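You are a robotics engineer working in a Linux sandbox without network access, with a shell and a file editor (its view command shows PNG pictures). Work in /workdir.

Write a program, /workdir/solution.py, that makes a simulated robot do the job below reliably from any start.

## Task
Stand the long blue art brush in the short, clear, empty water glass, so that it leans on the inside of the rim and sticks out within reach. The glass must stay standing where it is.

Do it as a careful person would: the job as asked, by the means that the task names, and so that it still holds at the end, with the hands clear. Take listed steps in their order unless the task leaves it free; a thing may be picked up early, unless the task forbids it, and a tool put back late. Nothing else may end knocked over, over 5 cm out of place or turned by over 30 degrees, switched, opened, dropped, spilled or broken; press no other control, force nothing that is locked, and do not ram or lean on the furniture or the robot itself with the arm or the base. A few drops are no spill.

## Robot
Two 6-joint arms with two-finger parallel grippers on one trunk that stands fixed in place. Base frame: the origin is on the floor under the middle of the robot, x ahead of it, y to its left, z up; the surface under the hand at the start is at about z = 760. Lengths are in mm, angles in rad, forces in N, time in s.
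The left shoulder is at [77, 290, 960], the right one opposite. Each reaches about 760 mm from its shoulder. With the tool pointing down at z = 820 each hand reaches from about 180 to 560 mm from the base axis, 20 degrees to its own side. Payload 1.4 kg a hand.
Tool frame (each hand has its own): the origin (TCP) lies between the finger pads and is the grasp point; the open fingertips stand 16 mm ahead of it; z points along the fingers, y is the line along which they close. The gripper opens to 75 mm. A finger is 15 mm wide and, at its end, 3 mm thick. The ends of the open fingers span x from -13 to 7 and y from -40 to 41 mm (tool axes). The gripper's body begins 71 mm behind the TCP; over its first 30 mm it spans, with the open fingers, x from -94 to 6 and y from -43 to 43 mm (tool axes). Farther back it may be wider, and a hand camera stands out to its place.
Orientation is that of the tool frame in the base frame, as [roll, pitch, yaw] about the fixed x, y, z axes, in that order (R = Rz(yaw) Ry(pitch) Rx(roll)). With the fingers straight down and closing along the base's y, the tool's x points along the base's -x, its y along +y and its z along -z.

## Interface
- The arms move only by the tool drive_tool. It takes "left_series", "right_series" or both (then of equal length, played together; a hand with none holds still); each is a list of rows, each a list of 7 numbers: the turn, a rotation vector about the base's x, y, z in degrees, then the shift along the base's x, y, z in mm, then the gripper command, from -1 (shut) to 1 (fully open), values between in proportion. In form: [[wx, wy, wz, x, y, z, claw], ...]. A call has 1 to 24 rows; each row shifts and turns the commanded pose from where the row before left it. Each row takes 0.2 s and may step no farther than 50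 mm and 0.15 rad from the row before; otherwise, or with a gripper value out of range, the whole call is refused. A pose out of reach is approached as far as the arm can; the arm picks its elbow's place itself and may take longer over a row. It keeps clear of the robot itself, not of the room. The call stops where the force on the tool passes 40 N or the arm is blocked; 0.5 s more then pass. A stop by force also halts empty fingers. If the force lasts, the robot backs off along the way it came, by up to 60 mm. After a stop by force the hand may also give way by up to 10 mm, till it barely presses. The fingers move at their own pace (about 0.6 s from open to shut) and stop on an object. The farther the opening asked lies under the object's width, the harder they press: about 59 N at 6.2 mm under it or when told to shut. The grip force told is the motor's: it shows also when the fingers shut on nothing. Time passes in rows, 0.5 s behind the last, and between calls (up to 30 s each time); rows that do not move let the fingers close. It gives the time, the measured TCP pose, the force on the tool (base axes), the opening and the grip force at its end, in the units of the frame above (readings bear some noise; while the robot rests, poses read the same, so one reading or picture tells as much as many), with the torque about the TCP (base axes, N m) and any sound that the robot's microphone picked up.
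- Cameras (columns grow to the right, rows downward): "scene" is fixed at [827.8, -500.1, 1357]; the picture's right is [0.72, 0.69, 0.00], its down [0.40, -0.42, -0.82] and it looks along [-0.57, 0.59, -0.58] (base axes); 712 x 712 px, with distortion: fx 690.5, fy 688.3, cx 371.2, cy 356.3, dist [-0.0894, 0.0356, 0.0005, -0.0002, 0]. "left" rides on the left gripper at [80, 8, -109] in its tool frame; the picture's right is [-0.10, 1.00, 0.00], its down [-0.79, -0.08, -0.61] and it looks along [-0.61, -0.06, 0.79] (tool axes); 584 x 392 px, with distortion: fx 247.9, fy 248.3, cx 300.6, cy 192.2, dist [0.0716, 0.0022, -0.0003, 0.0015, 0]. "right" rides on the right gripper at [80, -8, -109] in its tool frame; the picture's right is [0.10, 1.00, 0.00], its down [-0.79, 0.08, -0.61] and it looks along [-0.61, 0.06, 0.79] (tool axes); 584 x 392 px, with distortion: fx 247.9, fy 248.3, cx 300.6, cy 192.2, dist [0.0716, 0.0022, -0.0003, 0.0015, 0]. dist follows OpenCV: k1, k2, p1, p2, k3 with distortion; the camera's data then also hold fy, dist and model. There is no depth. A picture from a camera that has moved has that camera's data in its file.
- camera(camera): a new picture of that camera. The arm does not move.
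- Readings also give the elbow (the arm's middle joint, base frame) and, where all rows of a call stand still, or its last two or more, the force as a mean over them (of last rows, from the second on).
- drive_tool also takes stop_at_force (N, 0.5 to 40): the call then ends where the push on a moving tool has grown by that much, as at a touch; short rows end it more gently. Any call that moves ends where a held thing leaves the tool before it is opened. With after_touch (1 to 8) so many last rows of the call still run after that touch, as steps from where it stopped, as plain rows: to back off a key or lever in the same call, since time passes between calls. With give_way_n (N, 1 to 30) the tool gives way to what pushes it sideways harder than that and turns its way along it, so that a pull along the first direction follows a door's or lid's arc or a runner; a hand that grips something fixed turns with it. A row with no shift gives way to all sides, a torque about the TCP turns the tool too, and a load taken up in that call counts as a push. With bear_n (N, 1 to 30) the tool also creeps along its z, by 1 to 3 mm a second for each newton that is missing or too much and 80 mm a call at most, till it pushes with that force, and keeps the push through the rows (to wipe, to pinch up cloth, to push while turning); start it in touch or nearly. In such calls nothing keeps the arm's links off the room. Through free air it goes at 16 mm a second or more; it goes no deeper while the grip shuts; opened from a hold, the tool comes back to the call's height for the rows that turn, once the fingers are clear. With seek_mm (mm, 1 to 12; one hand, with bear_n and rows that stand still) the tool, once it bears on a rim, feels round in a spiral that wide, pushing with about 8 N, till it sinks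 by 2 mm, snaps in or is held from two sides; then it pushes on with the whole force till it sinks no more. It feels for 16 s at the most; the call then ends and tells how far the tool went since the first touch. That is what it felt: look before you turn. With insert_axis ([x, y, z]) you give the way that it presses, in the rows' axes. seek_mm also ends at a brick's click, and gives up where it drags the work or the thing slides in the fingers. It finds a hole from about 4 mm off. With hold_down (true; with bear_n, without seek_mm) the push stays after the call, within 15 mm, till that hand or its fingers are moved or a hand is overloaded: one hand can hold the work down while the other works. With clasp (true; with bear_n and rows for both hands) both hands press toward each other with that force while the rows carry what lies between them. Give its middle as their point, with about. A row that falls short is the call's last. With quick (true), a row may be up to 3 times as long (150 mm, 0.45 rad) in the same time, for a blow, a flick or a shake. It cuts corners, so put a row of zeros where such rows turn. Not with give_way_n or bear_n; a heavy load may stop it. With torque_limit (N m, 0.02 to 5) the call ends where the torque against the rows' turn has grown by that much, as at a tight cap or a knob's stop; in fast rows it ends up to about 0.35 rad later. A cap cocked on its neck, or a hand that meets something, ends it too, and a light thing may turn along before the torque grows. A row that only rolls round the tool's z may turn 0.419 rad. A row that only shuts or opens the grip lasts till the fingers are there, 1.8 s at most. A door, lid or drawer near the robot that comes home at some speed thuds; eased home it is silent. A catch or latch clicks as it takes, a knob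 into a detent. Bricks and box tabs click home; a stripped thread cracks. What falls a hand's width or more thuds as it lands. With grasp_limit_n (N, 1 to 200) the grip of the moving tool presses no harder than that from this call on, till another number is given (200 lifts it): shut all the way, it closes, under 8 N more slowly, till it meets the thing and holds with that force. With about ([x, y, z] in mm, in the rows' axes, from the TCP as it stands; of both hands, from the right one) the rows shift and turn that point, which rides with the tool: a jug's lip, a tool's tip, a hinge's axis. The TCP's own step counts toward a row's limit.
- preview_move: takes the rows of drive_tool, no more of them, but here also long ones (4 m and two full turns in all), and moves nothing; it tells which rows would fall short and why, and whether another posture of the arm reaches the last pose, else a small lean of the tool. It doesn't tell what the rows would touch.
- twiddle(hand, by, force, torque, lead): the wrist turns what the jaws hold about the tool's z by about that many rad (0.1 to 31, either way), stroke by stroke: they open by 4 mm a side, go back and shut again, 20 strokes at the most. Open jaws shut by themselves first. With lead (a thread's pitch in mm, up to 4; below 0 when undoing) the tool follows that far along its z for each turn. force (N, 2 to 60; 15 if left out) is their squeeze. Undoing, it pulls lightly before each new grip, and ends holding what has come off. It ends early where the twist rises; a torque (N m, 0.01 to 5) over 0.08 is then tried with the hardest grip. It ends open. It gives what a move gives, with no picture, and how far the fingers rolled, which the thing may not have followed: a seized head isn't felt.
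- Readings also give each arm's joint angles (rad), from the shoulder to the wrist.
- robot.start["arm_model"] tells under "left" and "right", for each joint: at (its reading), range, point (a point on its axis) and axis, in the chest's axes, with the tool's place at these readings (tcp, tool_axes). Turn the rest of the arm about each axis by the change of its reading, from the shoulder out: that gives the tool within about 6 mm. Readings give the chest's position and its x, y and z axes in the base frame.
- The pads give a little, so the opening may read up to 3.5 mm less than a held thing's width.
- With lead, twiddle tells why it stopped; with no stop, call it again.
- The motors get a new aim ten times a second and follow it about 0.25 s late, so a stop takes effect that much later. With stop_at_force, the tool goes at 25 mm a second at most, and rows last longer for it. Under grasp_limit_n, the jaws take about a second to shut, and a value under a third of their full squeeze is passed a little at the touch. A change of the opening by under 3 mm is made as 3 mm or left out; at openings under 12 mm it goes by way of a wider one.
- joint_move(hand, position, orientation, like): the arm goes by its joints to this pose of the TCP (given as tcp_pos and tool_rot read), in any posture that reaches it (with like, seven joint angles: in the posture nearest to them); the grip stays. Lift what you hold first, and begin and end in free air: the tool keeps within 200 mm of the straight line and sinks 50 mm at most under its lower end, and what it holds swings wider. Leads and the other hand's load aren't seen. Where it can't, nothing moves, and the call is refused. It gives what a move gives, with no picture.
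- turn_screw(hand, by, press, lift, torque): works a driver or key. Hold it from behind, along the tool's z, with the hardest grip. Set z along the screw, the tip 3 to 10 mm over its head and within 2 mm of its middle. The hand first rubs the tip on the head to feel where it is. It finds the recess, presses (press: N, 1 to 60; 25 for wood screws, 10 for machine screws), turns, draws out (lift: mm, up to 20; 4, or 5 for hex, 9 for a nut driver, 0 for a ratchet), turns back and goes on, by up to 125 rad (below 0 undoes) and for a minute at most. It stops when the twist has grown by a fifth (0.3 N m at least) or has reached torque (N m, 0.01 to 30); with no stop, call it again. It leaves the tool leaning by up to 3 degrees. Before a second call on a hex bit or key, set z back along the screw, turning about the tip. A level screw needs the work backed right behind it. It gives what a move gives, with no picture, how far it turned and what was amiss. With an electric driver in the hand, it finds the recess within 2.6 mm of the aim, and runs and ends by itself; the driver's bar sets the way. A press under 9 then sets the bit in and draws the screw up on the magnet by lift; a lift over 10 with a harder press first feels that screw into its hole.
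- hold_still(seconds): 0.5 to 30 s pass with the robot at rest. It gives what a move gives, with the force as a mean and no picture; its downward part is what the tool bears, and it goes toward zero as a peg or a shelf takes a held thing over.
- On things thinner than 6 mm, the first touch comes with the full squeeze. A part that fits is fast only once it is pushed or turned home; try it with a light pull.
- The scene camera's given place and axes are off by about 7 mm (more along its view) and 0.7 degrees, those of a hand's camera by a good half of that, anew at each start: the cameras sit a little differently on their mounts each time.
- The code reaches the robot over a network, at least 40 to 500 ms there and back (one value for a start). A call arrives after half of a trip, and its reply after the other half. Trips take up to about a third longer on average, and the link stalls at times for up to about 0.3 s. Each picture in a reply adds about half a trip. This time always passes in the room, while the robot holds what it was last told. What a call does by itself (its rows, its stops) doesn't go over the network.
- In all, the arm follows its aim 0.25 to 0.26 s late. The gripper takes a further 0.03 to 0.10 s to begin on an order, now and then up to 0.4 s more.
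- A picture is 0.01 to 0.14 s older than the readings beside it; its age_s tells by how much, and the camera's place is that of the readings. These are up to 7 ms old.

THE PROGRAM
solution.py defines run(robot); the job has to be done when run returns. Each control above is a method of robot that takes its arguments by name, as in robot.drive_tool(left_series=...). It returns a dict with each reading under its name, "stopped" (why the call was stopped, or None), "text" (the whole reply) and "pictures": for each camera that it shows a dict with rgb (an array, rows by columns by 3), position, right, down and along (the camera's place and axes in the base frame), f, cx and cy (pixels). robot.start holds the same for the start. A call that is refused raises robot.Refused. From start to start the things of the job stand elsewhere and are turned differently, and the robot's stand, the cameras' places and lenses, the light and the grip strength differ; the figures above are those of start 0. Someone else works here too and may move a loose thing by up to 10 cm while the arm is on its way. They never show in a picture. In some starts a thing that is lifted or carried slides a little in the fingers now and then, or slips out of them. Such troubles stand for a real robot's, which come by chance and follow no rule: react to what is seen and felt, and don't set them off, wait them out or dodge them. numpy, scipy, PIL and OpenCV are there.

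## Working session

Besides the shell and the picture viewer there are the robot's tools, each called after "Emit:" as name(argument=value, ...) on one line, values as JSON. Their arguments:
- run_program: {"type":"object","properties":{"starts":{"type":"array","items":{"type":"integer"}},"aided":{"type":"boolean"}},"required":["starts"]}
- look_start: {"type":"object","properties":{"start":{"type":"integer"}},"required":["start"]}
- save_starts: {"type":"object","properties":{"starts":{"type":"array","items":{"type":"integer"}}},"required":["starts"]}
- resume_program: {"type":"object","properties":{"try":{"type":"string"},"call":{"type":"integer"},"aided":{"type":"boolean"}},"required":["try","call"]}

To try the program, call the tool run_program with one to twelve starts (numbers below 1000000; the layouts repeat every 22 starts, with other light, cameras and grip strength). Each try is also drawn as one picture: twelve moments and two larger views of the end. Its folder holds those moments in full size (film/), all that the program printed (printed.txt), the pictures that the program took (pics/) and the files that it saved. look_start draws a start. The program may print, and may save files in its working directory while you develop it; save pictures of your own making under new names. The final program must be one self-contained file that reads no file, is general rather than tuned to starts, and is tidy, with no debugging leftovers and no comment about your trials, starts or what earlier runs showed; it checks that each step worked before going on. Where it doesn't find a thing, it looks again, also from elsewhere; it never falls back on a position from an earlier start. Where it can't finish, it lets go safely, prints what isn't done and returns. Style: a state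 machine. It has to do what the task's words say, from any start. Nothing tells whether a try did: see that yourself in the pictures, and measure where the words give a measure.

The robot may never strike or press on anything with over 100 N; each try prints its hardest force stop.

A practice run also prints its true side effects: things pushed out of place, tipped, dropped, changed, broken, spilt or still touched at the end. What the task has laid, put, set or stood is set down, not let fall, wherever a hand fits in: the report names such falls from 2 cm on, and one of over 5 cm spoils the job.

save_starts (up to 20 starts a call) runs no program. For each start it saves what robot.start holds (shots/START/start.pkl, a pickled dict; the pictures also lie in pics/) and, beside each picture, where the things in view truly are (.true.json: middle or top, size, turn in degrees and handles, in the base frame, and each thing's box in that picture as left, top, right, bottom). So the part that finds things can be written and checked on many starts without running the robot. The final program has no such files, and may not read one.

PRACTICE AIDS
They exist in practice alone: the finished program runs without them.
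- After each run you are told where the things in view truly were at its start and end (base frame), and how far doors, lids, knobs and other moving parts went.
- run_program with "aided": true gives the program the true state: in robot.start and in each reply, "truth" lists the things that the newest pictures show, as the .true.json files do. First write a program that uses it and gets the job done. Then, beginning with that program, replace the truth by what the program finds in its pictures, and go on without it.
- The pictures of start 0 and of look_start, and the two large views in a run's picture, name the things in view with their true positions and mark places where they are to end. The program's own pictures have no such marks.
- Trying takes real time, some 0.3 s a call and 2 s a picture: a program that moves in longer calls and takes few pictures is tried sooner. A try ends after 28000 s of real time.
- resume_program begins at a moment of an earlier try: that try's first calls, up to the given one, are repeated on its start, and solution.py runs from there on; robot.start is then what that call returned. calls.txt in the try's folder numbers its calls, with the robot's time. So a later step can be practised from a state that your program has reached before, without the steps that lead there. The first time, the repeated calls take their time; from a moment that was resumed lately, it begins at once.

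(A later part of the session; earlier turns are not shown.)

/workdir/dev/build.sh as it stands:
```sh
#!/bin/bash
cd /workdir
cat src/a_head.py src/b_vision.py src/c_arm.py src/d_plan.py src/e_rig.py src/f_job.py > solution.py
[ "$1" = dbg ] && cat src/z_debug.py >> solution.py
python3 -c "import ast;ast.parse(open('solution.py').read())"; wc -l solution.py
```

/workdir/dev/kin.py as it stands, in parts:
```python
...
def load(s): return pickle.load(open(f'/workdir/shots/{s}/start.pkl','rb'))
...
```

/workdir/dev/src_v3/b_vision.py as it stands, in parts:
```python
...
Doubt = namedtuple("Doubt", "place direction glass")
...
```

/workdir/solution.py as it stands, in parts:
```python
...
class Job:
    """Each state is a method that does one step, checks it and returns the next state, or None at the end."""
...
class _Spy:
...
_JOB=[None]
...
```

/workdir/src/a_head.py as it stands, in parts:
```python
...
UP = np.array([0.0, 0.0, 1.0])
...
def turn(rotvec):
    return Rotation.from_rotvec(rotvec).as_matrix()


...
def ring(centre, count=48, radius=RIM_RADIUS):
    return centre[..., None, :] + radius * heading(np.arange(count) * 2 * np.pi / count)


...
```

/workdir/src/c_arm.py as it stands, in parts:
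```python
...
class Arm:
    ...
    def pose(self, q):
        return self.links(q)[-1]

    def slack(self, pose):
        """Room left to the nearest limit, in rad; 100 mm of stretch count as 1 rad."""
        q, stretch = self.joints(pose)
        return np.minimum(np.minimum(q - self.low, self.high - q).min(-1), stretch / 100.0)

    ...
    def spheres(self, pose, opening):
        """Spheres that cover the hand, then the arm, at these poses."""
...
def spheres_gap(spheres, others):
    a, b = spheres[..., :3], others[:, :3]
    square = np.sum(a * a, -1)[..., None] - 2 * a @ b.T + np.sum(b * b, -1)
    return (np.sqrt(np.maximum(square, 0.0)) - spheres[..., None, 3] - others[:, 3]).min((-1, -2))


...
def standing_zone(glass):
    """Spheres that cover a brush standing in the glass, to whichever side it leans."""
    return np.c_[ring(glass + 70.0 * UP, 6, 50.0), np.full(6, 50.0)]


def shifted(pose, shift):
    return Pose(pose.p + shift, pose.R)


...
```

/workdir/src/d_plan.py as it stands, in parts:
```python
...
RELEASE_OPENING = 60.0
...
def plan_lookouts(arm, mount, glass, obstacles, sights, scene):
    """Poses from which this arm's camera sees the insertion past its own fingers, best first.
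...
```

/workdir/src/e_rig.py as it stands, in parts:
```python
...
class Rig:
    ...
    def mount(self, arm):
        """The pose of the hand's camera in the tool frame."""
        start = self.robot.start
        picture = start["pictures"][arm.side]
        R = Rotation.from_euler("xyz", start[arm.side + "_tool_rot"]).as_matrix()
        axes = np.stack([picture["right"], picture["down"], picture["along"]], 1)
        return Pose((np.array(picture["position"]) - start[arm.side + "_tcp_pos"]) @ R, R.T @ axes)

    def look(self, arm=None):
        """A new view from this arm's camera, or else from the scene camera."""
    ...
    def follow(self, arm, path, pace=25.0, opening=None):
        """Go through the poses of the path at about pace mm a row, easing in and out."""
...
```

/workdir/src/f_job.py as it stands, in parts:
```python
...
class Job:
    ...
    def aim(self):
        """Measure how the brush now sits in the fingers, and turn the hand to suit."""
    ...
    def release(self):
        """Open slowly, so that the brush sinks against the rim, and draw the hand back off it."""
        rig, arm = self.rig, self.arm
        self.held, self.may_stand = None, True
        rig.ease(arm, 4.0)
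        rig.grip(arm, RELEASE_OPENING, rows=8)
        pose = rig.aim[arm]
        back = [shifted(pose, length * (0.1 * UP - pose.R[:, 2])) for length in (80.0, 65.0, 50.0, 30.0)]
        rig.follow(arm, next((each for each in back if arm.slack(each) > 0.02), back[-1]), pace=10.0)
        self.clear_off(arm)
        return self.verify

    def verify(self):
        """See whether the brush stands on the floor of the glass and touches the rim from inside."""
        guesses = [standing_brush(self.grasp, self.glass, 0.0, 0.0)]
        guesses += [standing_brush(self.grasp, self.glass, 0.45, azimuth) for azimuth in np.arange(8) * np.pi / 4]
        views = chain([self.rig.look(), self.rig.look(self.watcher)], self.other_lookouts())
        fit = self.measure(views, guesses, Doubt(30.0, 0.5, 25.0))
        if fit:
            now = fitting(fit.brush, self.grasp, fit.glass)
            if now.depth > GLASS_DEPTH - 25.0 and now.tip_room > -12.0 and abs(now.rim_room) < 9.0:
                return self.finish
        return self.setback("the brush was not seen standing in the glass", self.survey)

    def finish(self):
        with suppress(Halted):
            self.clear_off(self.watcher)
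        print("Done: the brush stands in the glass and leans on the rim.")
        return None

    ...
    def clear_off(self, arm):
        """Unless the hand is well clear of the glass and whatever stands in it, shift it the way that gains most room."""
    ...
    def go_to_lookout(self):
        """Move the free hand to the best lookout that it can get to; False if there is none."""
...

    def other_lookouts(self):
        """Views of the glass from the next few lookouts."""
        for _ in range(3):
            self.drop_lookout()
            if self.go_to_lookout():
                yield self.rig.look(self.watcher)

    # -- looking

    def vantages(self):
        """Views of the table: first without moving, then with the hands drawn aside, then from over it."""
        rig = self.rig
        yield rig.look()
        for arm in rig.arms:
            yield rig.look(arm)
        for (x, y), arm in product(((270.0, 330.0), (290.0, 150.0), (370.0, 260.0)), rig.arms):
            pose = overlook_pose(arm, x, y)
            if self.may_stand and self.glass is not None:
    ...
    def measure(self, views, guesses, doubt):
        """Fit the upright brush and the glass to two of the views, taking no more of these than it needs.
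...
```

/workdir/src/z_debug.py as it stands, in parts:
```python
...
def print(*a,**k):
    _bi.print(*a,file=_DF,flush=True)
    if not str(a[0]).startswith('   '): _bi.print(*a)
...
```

```bash
cd /workdir && python3 dev/margins.py 011; grep -c "out of reach" runs/011_*/debug.txt | grep -v ":0"; grep -ho "tw [0-9.]*" runs/011_*/debug.txt | sort | awk '$2<0.2' | tail -3; grep -ho " st -*[0-9]* " runs/011_*/debug.txt | sort -k2 -n | head -3
```

```text
 110 ['lBb166/20/0'] w 4.2 slide 2.3 pin [8.1, 8.2, 25.7] lat 0.9 dz -0.3 room 9.5 foot 774.0 lag 9.0 cov ['0.94', '0.94'] mis 1.5 []
 111 ['lHb166/30/12', 'lHb166/20/-2'] w 6.5 slide 0.1 pin [4.3, -3.6, 9.0] lat 1.6 dz -2.4 room 16.0 foot 773.0 lag 5.8 cov ['0.88', '0.81'] mis 1.3 ['the brush is not under the hand']
 112 ['lHa156/0/-6', 'lHb166/20/0'] w 8.0 slide 2.1 pin [14.7, -2.7, 5.0] lat 1.4 dz -1.9 room 10.5 foot 771.0 lag 3.6 cov ['0.89', '1.0'] mis 1.2 ['the brush is not under the hand']
 113 ['lHb146/10/22'] w 7.0 slide 0.8 pin [9.2, 13.3, 11.4] lat 1.9 dz -0.0 room 13.8 foot 771.0 lag 8.0 cov ['0.86', '0.59'] mis 1.6 []
 114 ['lHb166/30/0', 'lHb156/40/-4'] w 8.0 slide 0.4 pin [2.9, -10.4, 7.6] lat 0.7 dz -1.0 room 11.0 foot 771.0 lag 9.0 cov ['0.89', '1.0'] mis 1.2 ['the brush is not where it was']
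 115 ['lHa156/0/-4'] w 7.0 slide 3.5 pin [14.1, 4.1, 2.8] lat 1.3 dz -0.5 room 13.8 foot 770.0 lag 3.7 cov ['0.88', '1.0'] mis 1.3 []
 116 ['rBb166/20/0', 'rHa156/0/-4'] w 6.7 slide 4.1 pin [11.2, 1.7, 27.0] lat 3.6 dz 2.0 room 15.1 foot 768.0 lag 3.1 cov ['0.61', '1.0'] mis 4.3 ['the brush is not under the hand', 'reach@release', 'the brush was not seen standing in the g', 'the brush was not found on the table']
 117 ['lHa166/0/0'] w 6.1 slide 4.8 pin [26.0, 11.1, 12.3] lat 2.1 dz -0.8 room 15.0 foot 772.0 lag 3.5 cov ['0.86', '1.0'] mis 1.4 []
 118 ['lBb166/20/4'] w 4.5 slide 2.7 pin [2.9, 3.5, 17.7] lat 1.5 dz -0.2 room 15.8 foot 770.0 lag 4.2 cov ['0.88', '1.0'] mis 1.6 []
 119 ['lHb166/20/-18'] w 6.3 slide 0.8 pin [9.8, 1.0, 16.6] lat 0.9 dz 2.3 room 15.8 foot 768.0 lag 5.9 cov ['0.86', '0.97'] mis 1.6 []
runs/011_start116/debug.txt:1
tw 0.031
tw 0.057
tw 0.073
 st 14 
 st 16 
 st 16 
```

```bash
cd /workdir && cut -c1-300 runs/011_start116/debug.txt | sed -n '/^release/,$p' | grep -v TRUE | head -50
```

```text
release
   #47 right rows 10 t 77.5 p [ 393.7 -186.8  944.6] lag [1.  1.1 2. ] tw 0.006 st 329 F [0.1, 0.8, 0.8] w 59.7  
   #48 right rows 10 t 80.4 p [ 323.2 -163.3  953.5] lag [  3.9  -4.1 -10.8] tw 0.030 st 304 F [1.1, 2.5, -2.4] w 59.7  ['right hand out of reach, approached as far as the arm can: row 10 (row 10: the arm would meet the other arm; short by 5.0 mm and 0.0 rad)']
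verify
     rim #50 hand None
     seen [('#49', 'scene', ([0, 73], [], 22), 1.0), ('#50', 'hand', ([14, 158], [], 108), 0.61)]
     FIT mis 4.3 mid [ 400.7 -233.8  868.3] d [  7.6 -18.8 -13.2] dang 29.5 glass [ 373.8 -234.6] corr [(array([-0.5,  0.5,  0.4]), array([-3.2,  2. , -9.2])), (array([  4.6,  -6.2, -12.3]), array([ 4.1, -2. ,  2.7]))]
       depth/astray/tip/rim [99.6 10.7 -5.4  0.8] pinch in tool [ 28.8 -32.5 126.3] axis [-94.  -12.2  31.9] lean 29.5 az -20
  the brush was not seen standing in the glass
survey
   #54 left rows 13 t 88.8 p [ 271.4  329.2 1012.8] lag [ 1.4 -0.8  2.8] tw 0.012 st 150 F [-2.6, -1.5, -1.0] w 33.9  
   #57 right rows 24 t 96.4 p [ 274.  -329.5 1022.3] lag [ 4.   0.5 12.3] tw 0.073 st 150 F [-6.0, 1.0, -3.9] w 33.8  
   #58 right rows 1 t 97.5 p [ 272.  -327.8 1019. ] lag [2.  2.2 9. ] tw 0.031 st 150 F [-0.4, 0.1, -0.8] w 33.8  
   #61 left rows 8 t 101.9 p [ 289.5  150.9 1010.5] lag [-0.5  0.9  0.5] tw 0.007 st 100 F [-5.5, 3.3, -2.2] w 33.9  
   #64 left rows 7 t 106.0 p [ 367.6  258.6 1009.7] lag [-2.4 -1.4 -0.3] tw 0.002 st 77 F [-7.2, 0.9, -4.2] w 33.9  
  the brush was not found on the table
give_up
Not done: the brush is not known to stand in the glass; the brush was not found on the table.
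```

View /workdir/runs/011_start116/film.png

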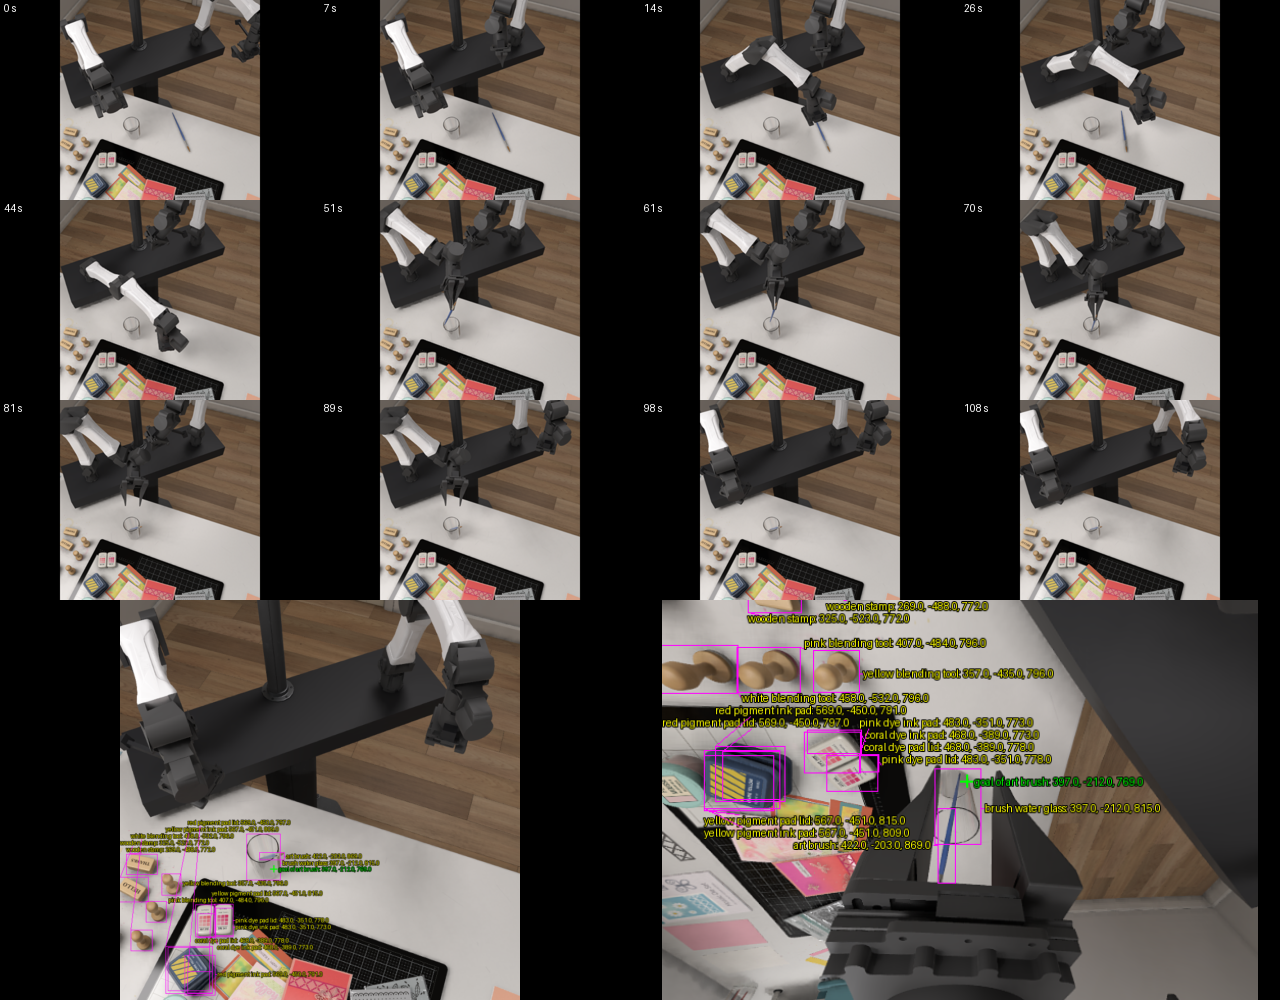

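```bash
cd /workdir && python3 - <<'EOF'
import pickle,numpy as np
exec(''.join(open('src/'+f).read() for f in ('a_head.py','b_vision.py','c_arm.py')))
log=pickle.load(open('runs/011_start116/log.pkl','rb'))
for e in log:
    if e[0]=='view' and e[4] is None:
        s=e[3];n=len(s)//2
        print(e[1],len(s),'%.0f'%spheres_gap(s[:n],s[n:]),end='; ')
EOF
python3 - <<'EOF'
p='/workdir/src/f_job.py';s=open(p).read()
old=s[s.index("        pose = rig.aim[arm]\n        back = ["):s.index("        self.clear_off(arm)\n        return self.verify")]
s=s.replace(old,'''        pose, other = rig.aim[arm], rig.spheres(self.watcher)
        for length in (80.0, 65.0, 50.0, 30.0):
            back = shifted(pose, length * (0.1 * UP - pose.R[:, 2]))
            if arm.slack(back) > 0.02 and spheres_gap(arm.spheres(back, RELEASE_OPENING), other) > 10.0:
                break
        rig.follow(arm, back, pace=10.0)
''')
s=s.replace('''        views = chain([self.rig.look(), self.rig.look(self.watcher)], self.other_lookouts())
        fit = self.measure(views, guesses, Doubt(30.0, 0.5, 25.0))
''','''        fit = self.measure(self.closing_views(), guesses, Doubt(30.0, 0.5, 25.0))
''')
s=s.replace('''        with suppress(Halted):
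            self.clear_off(self.watcher)
        print("Done''','''        for arm in self.rig.arms:
            with suppress(Halted):
                self.clear_off(arm)
        print("Done''')
s=s.replace('''    # -- looking

''','''    def closing_views(self):
        """Views of the glass once both hands are empty: as they stand, then with each hand as the watcher in turn."""
        rig = self.rig
        yield rig.look()
        yield rig.look(self.watcher)
        for self.arm in (self.watcher, self.arm):
            parked = rig.spheres(self.arm)
            self.lookouts = plan_lookouts(self.watcher, rig.mount(self.watcher), self.glass,
                                          np.concatenate([parked, standing_zone(self.glass)]),
                                          [(parked, ring(self.glass, 6))], rig.look())
            if self.go_to_lookout():
                yield rig.look(self.watcher)
            yield from self.other_lookouts()

    # -- looking

''')
s=s.replace("        for self.arm in (self.watcher, self.arm):\n            parked","        for _ in rig.arms:\n            self.arm = self.watcher\n            parked")
open(p,'w').write(s)
EOF
cd /workdir && dev/build.sh dbg; sed -n 44,52p runs/011_start116/calls.txt
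```

```text
1 154 510; 2 154 510; 5 154 236; 8 154 47; 12 154 26; 13 154 26; 16 154 45; 19 154 137; 28 154 141; 30 154 56; 37 154 44; 40 154 45; 43 154 54; 46 154 61; 49 154 -2; 51 154 -2; 55 154 262; 59 154 464; 62 154 303; 65 154 402; 1554 solution.py
44 72.6 s drive_tool
45 73.0 s camera
46 73.8 s camera
47 77.5 s drive_tool
48 80.4 s drive_tool
49 80.9 s camera
50 81.6 s camera
51 82.9 s camera
52 84.0 s camera
```

Emit:
run_program(starts=[116,120,121,122,123,124,125,126], aided=true)

```text
start 116: the program ran to its end; ended at 82 s after 49 calls; force stops 0; side effects: none; picture: runs/012_start116/film.png
truly, at the start (base frame, mm): art brush middle [482.0, 1.0, 765.0], turned -4.0 degrees; brush water glass middle [397.0, -212.0, 815.0], turned -32.0 degrees; yellow blending tool middle [357.0, -435.0, 796.0], turned -135.0 degrees; pink dye pad lid middle [483.0, -351.0, 778.0], turned -111.0 degrees; coral dye pad lid middle [468.0, -389.0, 778.0], turned -111.0 degrees; pink dye ink pad middle [483.0, -351.0, 773.0], turned -111.0 degrees; coral dye ink pad middle [468.0, -389.0, 773.0], turned -111.0 degrees; wooden stamp middle [269.0, -488.0, 772.0], turned -127.0 degrees; pink blending tool middle [407.0, -484.0, 796.0], turned -135.0 degrees; wooden stamp middle [325.0, -523.0, 772.0], turned -141.0 degrees; white blending tool middle [458.0, -532.0, 796.0], turned -135.0 degrees; yellow pigment pad lid middle [567.0, -451.0, 815.0], turned -164.0 degrees; yellow pigment ink pad middle [567.0, -451.0, 809.0], turned -164.0 degrees; red pigment pad lid middle [569.0, -450.0, 797.0], turned -159.0 degrees; orange card flap middle [608.0, -290.0, 768.0], turned to -0.0 degrees (shut 0.0, open 178.0); red pigment ink pad middle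 [569.0, -450.0, 791.0], turned -159.0 degrees
truly, at the end (base frame, mm): art brush middle [370.0, -210.0, 868.0], turned -5.0 degrees; water jar top [397.0, -212.0, 769.0], turned -32.0 degrees; brush water glass middle [397.0, -212.0, 815.0], turned -32.0 degrees; yellow blending tool middle [357.0, -435.0, 796.0], turned -135.0 degrees; pink dye pad lid middle [483.0, -351.0, 778.0], turned -111.0 degrees; coral dye pad lid middle [468.0, -389.0, 778.0], turned -111.0 degrees; pink dye ink pad middle [483.0, -351.0, 773.0], turned -111.0 degrees; coral dye ink pad middle [468.0, -389.0, 773.0], turned -111.0 degrees; pink blending tool middle [407.0, -484.0, 796.0], turned -135.0 degrees; wooden stamp middle [269.0, -488.0, 772.0], turned -127.0 degrees; yellow pigment pad lid middle [567.0, -451.0, 815.0], turned -164.0 degrees; wooden stamp middle [325.0, -523.0, 772.0], turned -141.0 degrees; yellow pigment ink pad middle [567.0, -451.0, 809.0], turned -164.0 degrees; white blending tool middle [458.0, -532.0, 796.0], turned -135.0 degrees; red pigment pad lid middle [569.0, -450.0, 797.0], turned -159.0 degrees; red pigment ink pad middle [569.0, -450.0, 791.0], turned -159.0 degrees
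truly, parts that move: orange card flap turns from 0 (shut) to 178 (open) degrees: -0 at the start, -0 to -0 on the way, -0 at the end; dragonfly greeting card front turns from 0 (shut) to 178 (open) degrees: -0 at the start, -0 to -0 on the way, -0 at the end; leaf folder flap turns from 0 (shut) to 178 (open) degrees: -0 at the start, -0 to -0 on the way, -0 at the end; pale pink greeting card front turns from 0 (shut) to 178 (open) degrees: -0 at the start, -0 to -0 on the way, -0 at the end; flower folder flap turns from 0 (shut) to 178 (open) degrees: -0 at the start, -0 to -0 on the way, -0 at the end
survey
plan
post_lookout
approach
descend
pinch
carry
aim
replan
post_lookout
carry
aim
insert
release
verify
finish
Done: the brush stands in the glass and leans on the rim.

start 120: the program ran to its end; ended at 58 s after 43 calls; force stops 0; side effects: none; picture: runs/012_start120/film.png
truly, at the start (base frame, mm): art brush middle [506.0, 103.0, 765.0], turned -79.0 degrees; water jar top [386.0, -115.0, 769.0], turned -49.0 degrees; brush water glass middle [386.0, -115.0, 815.0], turned -49.0 degrees; yellow blending tool middle [357.0, -364.0, 796.0], turned -135.0 degrees; pink dye pad lid middle [483.0, -280.0, 778.0], turned -111.0 degrees; pink dye ink pad middle [483.0, -280.0, 773.0], turned -111.0 degrees; coral dye pad lid middle [468.0, -318.0, 778.0], turned -111.0 degrees; coral dye ink pad middle [468.0, -318.0, 773.0], turned -111.0 degrees; pink blending tool middle [407.0, -414.0, 796.0], turned -135.0 degrees; wooden stamp middle [269.0, -417.0, 772.0], turned -127.0 degrees; wooden stamp middle [325.0, -453.0, 772.0], turned -141.0 degrees; orange card flap middle [608.0, -219.0, 768.0], turned to -0.0 degrees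 (shut 0.0, open 178.0); white blending tool middle [458.0, -461.0, 796.0], turned -135.0 degrees; orange greeting card middle [629.0, -258.0, 767.0], turned -156.0 degrees; glass craft mat middle [702.0, -210.0, 763.0], turned -135.0 degrees; pale pink greeting card front middle [700.0, -284.0, 771.0], turned to -0.0 degrees (shut 0.0, open 178.0)
truly, at the end (base frame, mm): art brush middle [404.0, -135.0, 869.0], turned -52.0 degrees; water jar top [386.0, -115.0, 769.0], turned -49.0 degrees; yellow blending tool middle [357.0, -364.0, 796.0], turned -135.0 degrees; yellow pigment pad lid middle [567.0, -380.0, 815.0], turned -164.0 degrees; yellow pigment ink pad middle [567.0, -380.0, 809.0], turned -164.0 degrees; pink dye pad lid middle [483.0, -280.0, 778.0], turned -111.0 degrees; brush water glass middle [386.0, -115.0, 815.0], turned -49.0 degrees; pink mousse lid middle [635.0, -435.0, 799.0], turned -133.0 degrees; orange greeting card middle [629.0, -258.0, 767.0], turned -156.0 degrees; orange card flap middle [608.0, -219.0, 768.0], turned to -0.0 degrees (shut 0.0, open 178.0); pale pink greeting card front middle [700.0, -284.0, 771.0], turned to -0.0 degrees (shut 0.0, open 178.0); pale pink greeting card middle [700.0, -284.0, 770.0], turned -149.0 degrees; glass craft mat middle [702.0, -210.0, 763.0], turned -135.0 degrees
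truly, parts that move: orange card flap turns from 0 (shut) to 178 (open) degrees: -0 at the start, -0 to -0 on the way, -0 at the end; pale pink greeting card front turns from 0 (shut) to 178 (open) degrees: -0 at the start, -0 to -0 on the way, -0 at the end; dragonfly greeting card front turns from 0 (shut) to 178 (open) degrees: -0 at the start, -0 to -0 on the way, -0 at the end; leaf folder flap turns from 0 (shut) to 178 (open) degrees: -0 at the start, -0 to -0 on the way, -0 at the end; flower folder flap turns from 0 (shut) to 178 (open) degrees: -0 at the start, -0 to -0 on the way, -0 at the end
survey
plan
post_lookout
approach
descend
pinch
carry
aim
insert
release
verify
finish
Done: the brush stands in the glass and leans on the rim.

start 121: the program ran to its end; ended at 73 s after 48 calls; force stops 0; side effects: none; picture: runs/012_start121/film.png
truly, at the start (base frame, mm): art brush middle [523.0, 112.0, 765.0], turned 10.0 degrees; water jar top [443.0, -69.0, 769.0], turned -116.0 degrees; brush water glass middle [443.0, -69.0, 815.0], turned -116.0 degrees; yellow blending tool middle [393.0, -329.0, 796.0], turned -135.0 degrees; pink dye pad lid middle [518.0, -245.0, 778.0], turned -111.0 degrees; wooden stamp middle [304.0, -382.0, 772.0], turned -127.0 degrees; coral dye pad lid middle [504.0, -283.0, 778.0], turned -111.0 degrees; pink dye ink pad middle [518.0, -245.0, 773.0], turned -111.0 degrees; coral dye ink pad middle [504.0, -283.0, 773.0], turned -111.0 degrees; pink blending tool middle [442.0, -378.0, 796.0], turned -135.0 degrees; wooden stamp middle [361.0, -417.0, 772.0], turned -141.0 degrees; white blending tool middle [494.0, -426.0, 796.0], turned -135.0 degrees; yellow pigment pad lid middle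 [602.0, -345.0, 815.0], turned -164.0 degrees; yellow pigment ink pad middle [602.0, -345.0, 809.0], turned -164.0 degrees; red pigment pad lid middle [604.0, -343.0, 797.0], turned -159.0 degrees; orange card flap middle [643.0, -184.0, 768.0], turned to -0.0 degrees (shut 0.0, open 178.0)
truly, at the end (base frame, mm): art brush middle [418.0, -60.0, 868.0], turned -23.0 degrees; water jar top [443.0, -69.0, 769.0], turned -116.0 degrees; pink dye pad lid middle [518.0, -245.0, 778.0], turned -111.0 degrees; pink dye ink pad middle [518.0, -245.0, 773.0], turned -111.0 degrees; coral dye pad lid middle [504.0, -283.0, 778.0], turned -111.0 degrees; coral dye ink pad middle [504.0, -283.0, 773.0], turned -111.0 degrees; brush water glass middle [443.0, -69.0, 815.0], turned -116.0 degrees; orange card flap middle [643.0, -184.0, 768.0], turned to -0.0 degrees (shut 0.0, open 178.0); orange greeting card middle [664.0, -222.0, 767.0], turned -156.0 degrees; pale pink greeting card front middle [736.0, -249.0, 771.0], turned to -0.0 degrees (shut 0.0, open 178.0); pale pink greeting card middle [735.0, -249.0, 770.0], turned -149.0 degrees; glass craft mat middle [737.0, -175.0, 763.0], turned -135.0 degrees; dragonfly greeting card front middle [775.0, -139.0, 771.0], turned to -0.0 degrees (shut 0.0, open 178.0); dragonfly greeting card middle [775.0, -140.0, 769.0], turned -130.0 degrees
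truly, parts that move: orange card flap turns from 0 (shut) to 178 (open) degrees: -0 at the start, -0 to -0 on the way, -0 at the end; pale pink greeting card front turns from 0 (shut) to 178 (open) degrees: -0 at the start, -0 to -0 on the way, -0 at the end; dragonfly greeting card front turns from 0 (shut) to 178 (open) degrees: -0 at the start, -0 to -0 on the way, -0 at the end; leaf folder flap turns from 0 (shut) to 178 (open) degrees: -0 at the start, -0 to -0 on the way, -0 at the end
survey
plan
post_lookout
approach
descend
pinch
carry
aim
insert
release
verify
finish
Done: the brush stands in the glass and leans on the rim.

start 122: the program ran to its end; ended at 59 s after 43 calls; force stops 0; side effects: none; picture: runs/012_start122/film.png
truly, at the start (base frame, mm): art brush middle [609.0, 163.0, 765.0], turned 76.0 degrees; water jar top [411.0, -111.0, 769.0], turned 74.0 degrees; brush water glass middle [411.0, -111.0, 815.0], turned 74.0 degrees; pink dye pad lid middle [483.0, -280.0, 778.0], turned -111.0 degrees; pink dye ink pad middle [483.0, -280.0, 773.0], turned -111.0 degrees; coral dye pad lid middle [468.0, -318.0, 778.0], turned -111.0 degrees; yellow blending tool middle [357.0, -364.0, 796.0], turned -135.0 degrees; coral dye ink pad middle [468.0, -318.0, 773.0], turned -111.0 degrees; orange card flap middle [608.0, -219.0, 768.0], turned to -0.0 degrees (shut 0.0, open 178.0); pink blending tool middle [407.0, -414.0, 796.0], turned -135.0 degrees; wooden stamp middle [269.0, -417.0, 772.0], turned -127.0 degrees; orange greeting card middle [629.0, -258.0, 767.0], turned -156.0 degrees; yellow pigment pad lid middle [567.0, -380.0, 815.0], turned -164.0 degrees; yellow pigment ink pad middle [567.0,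 -380.0, 809.0], turned -164.0 degrees; wooden stamp middle [325.0, -452.0, 772.0], turned -141.0 degrees; red pigment pad lid middle [569.0, -379.0, 797.0], turned -159.0 degrees
truly, at the end (base frame, mm): art brush middle [385.0, -121.0, 868.0], turned -154.0 degrees; water jar top [411.0, -111.0, 769.0], turned 74.0 degrees; pink dye pad lid middle [483.0, -280.0, 778.0], turned -111.0 degrees; coral dye pad lid middle [468.0, -318.0, 778.0], turned -111.0 degrees; pink dye ink pad middle [483.0, -280.0, 773.0], turned -111.0 degrees; coral dye ink pad middle [468.0, -318.0, 773.0], turned -111.0 degrees; brush water glass middle [411.0, -111.0, 815.0], turned 74.0 degrees; orange card flap middle [608.0, -219.0, 768.0], turned to -0.0 degrees (shut 0.0, open 178.0); yellow blending tool middle [357.0, -364.0, 796.0], turned -135.0 degrees; orange greeting card middle [629.0, -258.0, 767.0], turned -156.0 degrees; pale pink greeting card front middle [700.0, -284.0, 771.0], turned to -0.0 degrees (shut 0.0, open 178.0); glass craft mat middle [702.0, -210.0, 763.0], turned -135.0 degrees; wooden stamp middle [325.0, -452.0, 772.0], turned -141.0 degrees; dragonfly greeting card front middle [739.0, -175.0, 771.0], turned to -0.0 degrees (shut 0.0, open 178.0); dragonfly greeting card middle [739.0, -175.0, 769.0], turned -130.0 degrees; wooden stamp middle [269.0, -417.0, 772.0], turned -127.0 degrees
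truly, parts that move: orange card flap turns from 0 (shut) to 178 (open) degrees: -0 at the start, -0 to -0 on the way, -0 at the end; pale pink greeting card front turns from 0 (shut) to 178 (open) degrees: -0 at the start, -0 to -0 on the way, -0 at the end; leaf folder flap turns from 0 (shut) to 178 (open) degrees: -0 at the start, -0 to -0 on the way, -0 at the end; flower folder flap turns from 0 (shut) to 178 (open) degrees: -0 at the start, -0 to -0 on the way, -0 at the end; dragonfly greeting card front turns from 0 (shut) to 178 (open) degrees: -0 at the start, -0 to -0 on the way, -0 at the end
survey
plan
post_lookout
approach
descend
pinch
carry
aim
insert
release
verify
finish
Done: the brush stands in the glass and leans on the rim.

start 123: the program ran to its end; ended at 74 s after 44 calls; force stops 0; side effects: none; picture: runs/012_start123/film.png
truly, at the start (base frame, mm): art brush middle [513.0, 35.0, 765.0], turned 86.0 degrees; water jar top [349.0, -98.0, 769.0], turned 71.0 degrees; brush water glass middle [349.0, -98.0, 815.0], turned 71.0 degrees; pink dye pad lid middle [483.0, -351.0, 778.0], turned -111.0 degrees; pink dye ink pad middle [483.0, -351.0, 773.0], turned -111.0 degrees; coral dye pad lid middle [468.0, -389.0, 778.0], turned -111.0 degrees; coral dye ink pad middle [468.0, -389.0, 773.0], turned -111.0 degrees; yellow blending tool middle [357.0, -435.0, 796.0], turned -135.0 degrees; orange card flap middle [608.0, -290.0, 768.0], turned to -0.0 degrees (shut 0.0, open 178.0); pink blending tool middle [407.0, -484.0, 796.0], turned -135.0 degrees; orange greeting card middle [629.0, -328.0, 767.0], turned -156.0 degrees; yellow pigment pad lid middle [567.0, -451.0, 815.0], turned -164.0 degrees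; yellow pigment ink pad middle [567.0, -451.0, 809.0], turned -164.0 degrees; red pigment pad lid middle [569.0, -450.0, 797.0], turned -159.0 degrees; red pigment ink pad middle [569.0, -450.0, 791.0], turned -159.0 degrees; green pigment pad lid middle [569.0, -446.0, 779.0], turned -157.0 degrees
truly, at the end (base frame, mm): art brush middle [328.0, -81.0, 869.0], turned 146.0 degrees; water jar top [349.0, -98.0, 769.0], turned 71.0 degrees; pink dye pad lid middle [483.0, -351.0, 778.0], turned -111.0 degrees; pink dye ink pad middle [483.0, -351.0, 773.0], turned -111.0 degrees; brush water glass middle [349.0, -98.0, 815.0], turned 71.0 degrees; orange card flap middle [608.0, -290.0, 768.0], turned to -0.0 degrees (shut 0.0, open 178.0); orange greeting card middle [629.0, -328.0, 767.0], turned -156.0 degrees; glass craft mat middle [702.0, -281.0, 763.0], turned -135.0 degrees; pale pink greeting card front middle [700.0, -355.0, 771.0], turned to -0.0 degrees (shut 0.0, open 178.0); pale pink greeting card middle [700.0, -355.0, 770.0], turned -149.0 degrees; dragonfly greeting card front middle [739.0, -246.0, 771.0], turned to -0.0 degrees (shut 0.0, open 178.0); dragonfly greeting card middle [739.0, -246.0, 769.0], turned -130.0 degrees
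truly, parts that move: orange card flap turns from 0 (shut) to 178 (open) degrees: -0 at the start, -0 to -0 on the way, -0 at the end; pale pink greeting card front turns from 0 (shut) to 178 (open) degrees: -0 at the start, -0 to -0 on the way, -0 at the end; leaf folder flap turns from 0 (shut) to 178 (open) degrees: -0 at the start, -0 to -0 on the way, -0 at the end; flower folder flap turns from 0 (shut) to 178 (open) degrees: -0 at the start, -0 to -0 on the way, -0 at the end; dragonfly greeting card front turns from 0 (shut) to 178 (open) degrees: -0 at the start, -0 to -0 on the way, -0 at the end
survey
plan
post_lookout
approach
descend
pinch
carry
aim
insert
release
verify
finish
Done: the brush stands in the glass and leans on the rim.

start 124: the program ran to its end; ended at 72 s after 44 calls; force stops 0; side effects: none; picture: runs/012_start124/film.png
truly, at the start (base frame, mm): art brush middle [501.0, 159.0, 765.0], turned 79.0 degrees; water jar top [373.0, -13.0, 769.0], turned -125.0 degrees; brush water glass middle [373.0, -13.0, 815.0], turned -125.0 degrees; yellow blending tool middle [392.0, -329.0, 796.0], turned -135.0 degrees; pink dye pad lid middle [518.0, -245.0, 778.0], turned -111.0 degrees; pink dye ink pad middle [518.0, -245.0, 773.0], turned -111.0 degrees; coral dye pad lid middle [503.0, -283.0, 778.0], turned -111.0 degrees; coral dye ink pad middle [503.0, -283.0, 773.0], turned -111.0 degrees; wooden stamp middle [304.0, -382.0, 772.0], turned -127.0 degrees; pink blending tool middle [442.0, -378.0, 796.0], turned -135.0 degrees; wooden stamp middle [361.0, -417.0, 772.0], turned -141.0 degrees; orange card flap middle [643.0, -184.0, 768.0], turned to -0.0 degrees (shut 0.0, open 178.0); yellow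 pigment pad lid middle [602.0, -345.0, 815.0], turned -164.0 degrees; yellow pigment ink pad middle [602.0, -345.0, 809.0], turned -164.0 degrees; red pigment pad lid middle [604.0, -344.0, 797.0], turned -159.0 degrees; white blending tool middle [494.0, -426.0, 796.0], turned -135.0 degrees
truly, at the end (base frame, mm): art brush middle [354.0, 8.0, 868.0], turned 145.0 degrees; water jar top [373.0, -13.0, 769.0], turned -125.0 degrees; pink dye pad lid middle [518.0, -245.0, 778.0], turned -111.0 degrees; coral dye pad lid middle [503.0, -283.0, 778.0], turned -111.0 degrees; brush water glass middle [373.0, -13.0, 815.0], turned -125.0 degrees; orange card flap middle [643.0, -184.0, 768.0], turned to -0.0 degrees (shut 0.0, open 178.0); orange greeting card middle [664.0, -222.0, 767.0], turned -156.0 degrees; glass craft mat middle [737.0, -175.0, 763.0], turned -135.0 degrees; pale pink greeting card front middle [736.0, -249.0, 771.0], turned to -0.0 degrees (shut 0.0, open 178.0); dragonfly greeting card front middle [775.0, -140.0, 771.0], turned to -0.0 degrees (shut 0.0, open 178.0); dragonfly greeting card middle [775.0, -140.0, 769.0], turned -130.0 degrees
truly, parts that move: orange card flap turns from 0 (shut) to 178 (open) degrees: -0 at the start, -0 to -0 on the way, -0 at the end; pale pink greeting card front turns from 0 (shut) to 178 (open) degrees: -0 at the start, -0 to -0 on the way, -0 at the end; dragonfly greeting card front turns from 0 (shut) to 178 (open) degrees: -0 at the start, -0 to -0 on the way, -0 at the end; leaf folder flap turns from 0 (shut) to 178 (open) degrees: -0 at the start, -0 to -0 on the way, -0 at the end; flower folder flap turns from 0 (shut) to 178 (open) degrees: -0 at the start, -0 to -0 on the way, -0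 at the end
survey
plan
post_lookout
approach
descend
pinch
carry
aim
insert
release
verify
finish
Done: the brush stands in the glass and leans on the rim.

start 125: the program ran to its end; ended at 55 s after 41 calls; force stops 0; side effects: none; picture: runs/012_start125/film.png
truly, at the start (base frame, mm): art brush middle [532.0, 144.0, 765.0], turned -13.0 degrees; water jar top [422.0, -37.0, 769.0], turned 78.0 degrees; brush water glass middle [422.0, -37.0, 815.0], turned 78.0 degrees; pink dye pad lid middle [483.0, -280.0, 778.0], turned -111.0 degrees; yellow blending tool middle [357.0, -364.0, 796.0], turned -135.0 degrees; pink dye ink pad middle [483.0, -280.0, 773.0], turned -111.0 degrees; coral dye pad lid middle [468.0, -318.0, 778.0], turned -111.0 degrees; coral dye ink pad middle [468.0, -318.0, 773.0], turned -111.0 degrees; wooden stamp middle [269.0, -417.0, 772.0], turned -127.0 degrees; pink blending tool middle [407.0, -414.0, 796.0], turned -135.0 degrees; orange card flap middle [608.0, -219.0, 768.0], turned to -0.0 degrees (shut 0.0, open 178.0); wooden stamp middle [325.0, -453.0, 772.0], turned -141.0 degrees
truly, at the end (base frame, mm): art brush middle [405.0, -16.0, 868.0], turned -40.0 degrees; water jar top [422.0, -37.0, 769.0], turned 78.0 degrees; pink dye pad lid middle [483.0, -280.0, 778.0], turned -111.0 degrees; coral dye pad lid middle [468.0, -318.0, 778.0], turned -111.0 degrees; pink dye ink pad middle [483.0, -280.0, 773.0], turned -111.0 degrees; orange card flap middle [608.0, -219.0, 768.0], turned to -0.0 degrees (shut 0.0, open 178.0); brush water glass middle [422.0, -37.0, 815.0], turned 78.0 degrees; orange greeting card middle [629.0, -258.0, 767.0], turned -156.0 degrees; pink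 mousse jar middle [635.0, -435.0, 784.0], turned -133.0 degrees; pale pink greeting card front middle [700.0, -284.0, 771.0], turned to -0.0 degrees (shut 0.0, open 178.0); pale pink greeting card middle [700.0, -284.0, 770.0], turned -149.0 degrees; glass craft mat middle [702.0, -210.0, 763.0], turned -135.0 degrees; dragonfly greeting card front middle [739.0, -175.0, 771.0], turned to -0.0 degrees (shut 0.0, open 178.0); dragonfly greeting card middle [739.0, -175.0, 769.0], turned -130.0 degrees
truly, parts that move: orange card flap turns from 0 (shut) to 178 (open) degrees: -0 at the start, -0 to -0 on the way, -0 at the end; pale pink greeting card front turns from 0 (shut) to 178 (open) degrees: -0 at the start, -0 to -0 on the way, -0 at the end; dragonfly greeting card front turns from 0 (shut) to 178 (open) degrees: -0 at the start, -0 to -0 on the way, -0 at the end; leaf folder flap turns from 0 (shut) to 178 (open) degrees: -0 at the start, -0 to -0 on the way, -0 at the end
survey
plan
post_lookout
approach
descend
pinch
carry
aim
insert
release
verify
finish
Done: the brush stands in the glass and leans on the rim.

start 126: the program ran to its end; ended at 55 s after 42 calls; force stops 0; side effects: none; picture: runs/012_start126/film.png
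truly, at the start (base frame, mm): art brush middle [588.0, 154.0, 765.0], turned 99.0 degrees; water jar top [367.0, -29.0, 769.0], turned 27.0 degrees; brush water glass middle [367.0, -29.0, 815.0], turned 27.0 degrees; yellow blending tool middle [357.0, -364.0, 796.0], turned -135.0 degrees; pink dye pad lid middle [483.0, -280.0, 778.0], turned -111.0 degrees; pink dye ink pad middle [483.0, -280.0, 773.0], turned -111.0 degrees; coral dye pad lid middle [468.0, -318.0, 778.0], turned -111.0 degrees; coral dye ink pad middle [468.0, -318.0, 773.0], turned -111.0 degrees; wooden stamp middle [269.0, -417.0, 772.0], turned -127.0 degrees; pink blending tool middle [407.0, -414.0, 796.0], turned -135.0 degrees; orange card flap middle [608.0, -219.0, 768.0], turned to -0.0 degrees (shut 0.0, open 178.0); wooden stamp middle [325.0, -453.0, 772.0], turned -141.0 degrees
truly, at the end (base frame, mm): art brush middle [349.0, -8.0, 869.0], turned 144.0 degrees; water jar top [367.0, -29.0, 769.0], turned 27.0 degrees; pink dye pad lid middle [483.0, -280.0, 778.0], turned -111.0 degrees; brush water glass middle [367.0, -29.0, 815.0], turned 27.0 degrees; pink dye ink pad middle [483.0, -280.0, 773.0], turned -111.0 degrees; orange card flap middle [608.0, -219.0, 768.0], turned to -0.0 degrees (shut 0.0, open 178.0); orange greeting card middle [629.0, -258.0, 767.0], turned -156.0 degrees; yellow blending tool middle [357.0, -364.0, 796.0], turned -135.0 degrees; glass craft mat middle [702.0, -210.0, 763.0], turned -135.0 degrees; pale pink greeting card front middle [700.0, -284.0, 771.0], turned to -0.0 degrees (shut 0.0, open 178.0); dragonfly greeting card front middle [739.0, -175.0, 771.0], turned to -0.0 degrees (shut 0.0, open 178.0); dragonfly greeting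 card middle [739.0, -175.0, 769.0], turned -130.0 degrees; wooden stamp middle [325.0, -453.0, 772.0], turned -141.0 degrees; wooden stamp middle [269.0, -417.0, 772.0], turned -127.0 degrees
truly, parts that move: orange card flap turns from 0 (shut) to 178 (open) degrees: -0 at the start, -0 to -0 on the way, -0 at the end; pale pink greeting card front turns from 0 (shut) to 178 (open) degrees: -0 at the start, -0 to -0 on the way, -0 at the end; dragonfly greeting card front turns from 0 (shut) to 178 (open) degrees: -0 at the start, -0 to -0 on the way, -0 at the end; leaf folder flap turns from 0 (shut) to 178 (open) degrees: -0 at the start, -0 to -0 on the way, -0 at the end; flower folder flap turns from 0 (shut) to 178 (open) degrees: -0 at the start, -0 to -0 on the way, -0 at the end
survey
plan
post_lookout
approach
descend
pinch
carry
aim
insert
release
verify
finish
Done: the brush stands in the glass and leans on the rim.
```

```bash
cd /workdir && python3 dev/margins.py 012; grep -c "out of reach" runs/012_*/debug.txt | grep -v ":0"; cut -c1-300 runs/012_start116/debug.txt | sed -n '/^release/,$p' | grep -v TRUE | head -30
```

```text
 116 ['rBb166/20/0'] w 5.1 slide 2.3 pin [-0.6, 4.8, 9.4] lat 0.9 dz -0.4 room 16.3 foot 772.0 lag 5.2 cov ['0.69', '1.0'] mis 1.4 []
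 120 ['lHa166/10/-8'] w 6.4 slide 0.9 pin [3.8, -12.8, 18.6] lat 2.3 dz -1.7 room 15.2 foot 773.0 lag 6.8 cov ['0.73', '0.94'] mis 1.2 []
 121 ['lBb166/20/0'] w 4.7 slide 2.7 pin [-1.9, -3.2, 8.3] lat 0.9 dz 0.1 room 15.9 foot 770.0 lag 3.3 cov ['0.89', '0.98'] mis 1.5 []
 122 ['lHa156/0/16'] w 6.8 slide 2.2 pin [14.0, 4.0, 15.3] lat 1.4 dz 0.4 room 15.1 foot 771.0 lag 6.3 cov ['0.88', '0.94'] mis 1.4 []
 123 ['lHb166/20/-2'] w 7.2 slide 2.1 pin [4.2, -12.3, -2.5] lat 0.9 dz -0.0 room 16.5 foot 771.0 lag 6.1 cov ['0.86', '0.77'] mis 1.3 []
 124 ['lHb166/20/0'] w 6.8 slide 2.2 pin [1.4, -2.8, 9.1] lat 1.6 dz -0.8 room 15.8 foot 771.0 lag 3.3 cov ['0.84', '0.95'] mis 1.4 []
 125 ['lBb166/20/0'] w 4.6 slide 1.2 pin [3.1, 0.2, 16.4] lat 1.4 dz -0.9 room 15.6 foot 770.0 lag 3.3 cov ['0.83', '0.98'] mis 1.2 []
 126 ['lHb166/20/-8'] w 7.2 slide 0.6 pin [2.8, -7.3, 10.6] lat 1.9 dz -2.0 room 16.1 foot 773.0 lag 6.1 cov ['0.88', '0.95'] mis 1.1 []
release
   #45 right rows 10 t 75.0 p [ 360.6 -218.6  927.4] lag [ 1.  -0.4  4.7] tw 0.016 st 266 F [-1.2, 0.9, 1.4] w 59.7  
   #46 right rows 10 t 78.0 p [ 333.8 -275.7  973.5] lag [-0.6  2.4 -4. ] tw 0.017 st 218 F [0.3, 0.5, -1.9] w 59.7  
   #47 right rows 7 t 80.4 p [ 331.4 -300.2 1062.1] lag [ 1.   0.8 -2.3] tw 0.020 st 154 F [0.0, 1.8, -2.5] w 59.7  
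verify
     rim #49 hand ('0.50', array([ 1.1, -2.6,  5.5]))
     seen [('#48', 'scene', ([0, 166], [], 111), 1.0), ('#49', 'hand', ([0, 166], [], 122), 0.5)]
     FIT mis 1.4 mid [ 368.3 -213.6  866.4] d [-23.6   0.9 -15.1] dang 28.2 glass [ 394.7 -215.5] corr [(array([ 0.2, -0.4, -0.2]), array([ 0.7,  2.5, -2.5])), (array([ 1.4, -1. , -1. ]), array([ 0.8, -2.7, -2.2]))]
       depth/astray/tip/rim [102.7   2.   -0.3   0.3] pinch in tool [-69.3 -43.6 164.9] axis [-77.1  20.4  60.3] lean 28.2 az -7
     seen [('#48', 'scene', ([0, 165], [0.0], 111), 1.0), ('#49', 'hand', ([0, 166], [0.0], 121), 0.5)]
     FIT mis 1.4 mid [ 368.2 -213.7  866.5] d [-23.6   0.8 -15. ] dang 28.3 glass [ 394.5 -215.6] corr [(array([ 0.2, -0.4, -0.2]), array([ 0.7,  2.5, -2.4])), (array([ 1.4, -1. , -1. ]), array([ 0.9, -2.7, -2.1]))]
       depth/astray/tip/rim [102.6   2.1  -0.5   0.4] pinch in tool [-69.4 -43.7 164.8] axis [-77.1  20.5  60.3] lean 28.3 az -8
finish
Done: the brush stands in the glass and leans on the rim.
```

```bash
cd /workdir && cat > src/z_fault2.py <<'EOF'

# ---- dev injection: exercises the seldom-used branches
class Job2(Job):
    mode=None;done=False
    def closing_views(s):
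        g=Job.closing_views(s)
        if s.mode in (0,1): next(g)
        return g
    def fake_glass(s):
        d=np.array([45.,-60.,0.]) if s.glass[1]>-100 else np.array([50.,55.,0.])
        s.glass=s.glass+d
        s.rims={k:r._replace(ring=r.ring+d) for k,r in s.rims.items()}
    def carry(s):
        if s.mode==0 and not s.done: s.done=True;s.fake_glass()
        return Job.carry(s)
    def aim(s):
        if s.mode==1 and not s.done:
            s.done=True;s.entries=99
            return s.replan
        return Job.aim(s)
    def release(s):
        if s.mode==2 and not s.done:
            s.done=True;s.trouble='INJECTED'
            return s.give_up
        return Job.release(s)
def run(robot):
    J=Job2(_Spy(robot));_JOB[0]=J
    J.mode=int(abs(robot.start['pictures']['scene']['position'][0])*100)%3
    print('MODE',J.mode)
    try: J.run()
    finally: _pk.dump(_LOG,open('log.pkl','wb'))
EOF
dev/build.sh dbg && cat src/z_fault2.py >> solution.py && python3 - <<'EOF'
import pickle
for s in range(22):
    st=pickle.load(open(f'shots/{s}/start.pkl','rb'))
    print(s,int(abs(st['pictures']['scene']['position'][0])*100)%3,end='; ')
EOF
```

```text
1554 solution.py
0 1; 1 0; 2 2; 3 0; 4 0; 5 2; 6 1; 7 2; 8 2; 9 0; 10 0; 11 0; 12 0; 13 2; 14 2; 15 1; 16 0; 17 0; 18 2; 19 1; 20 0; 21 2; 
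```

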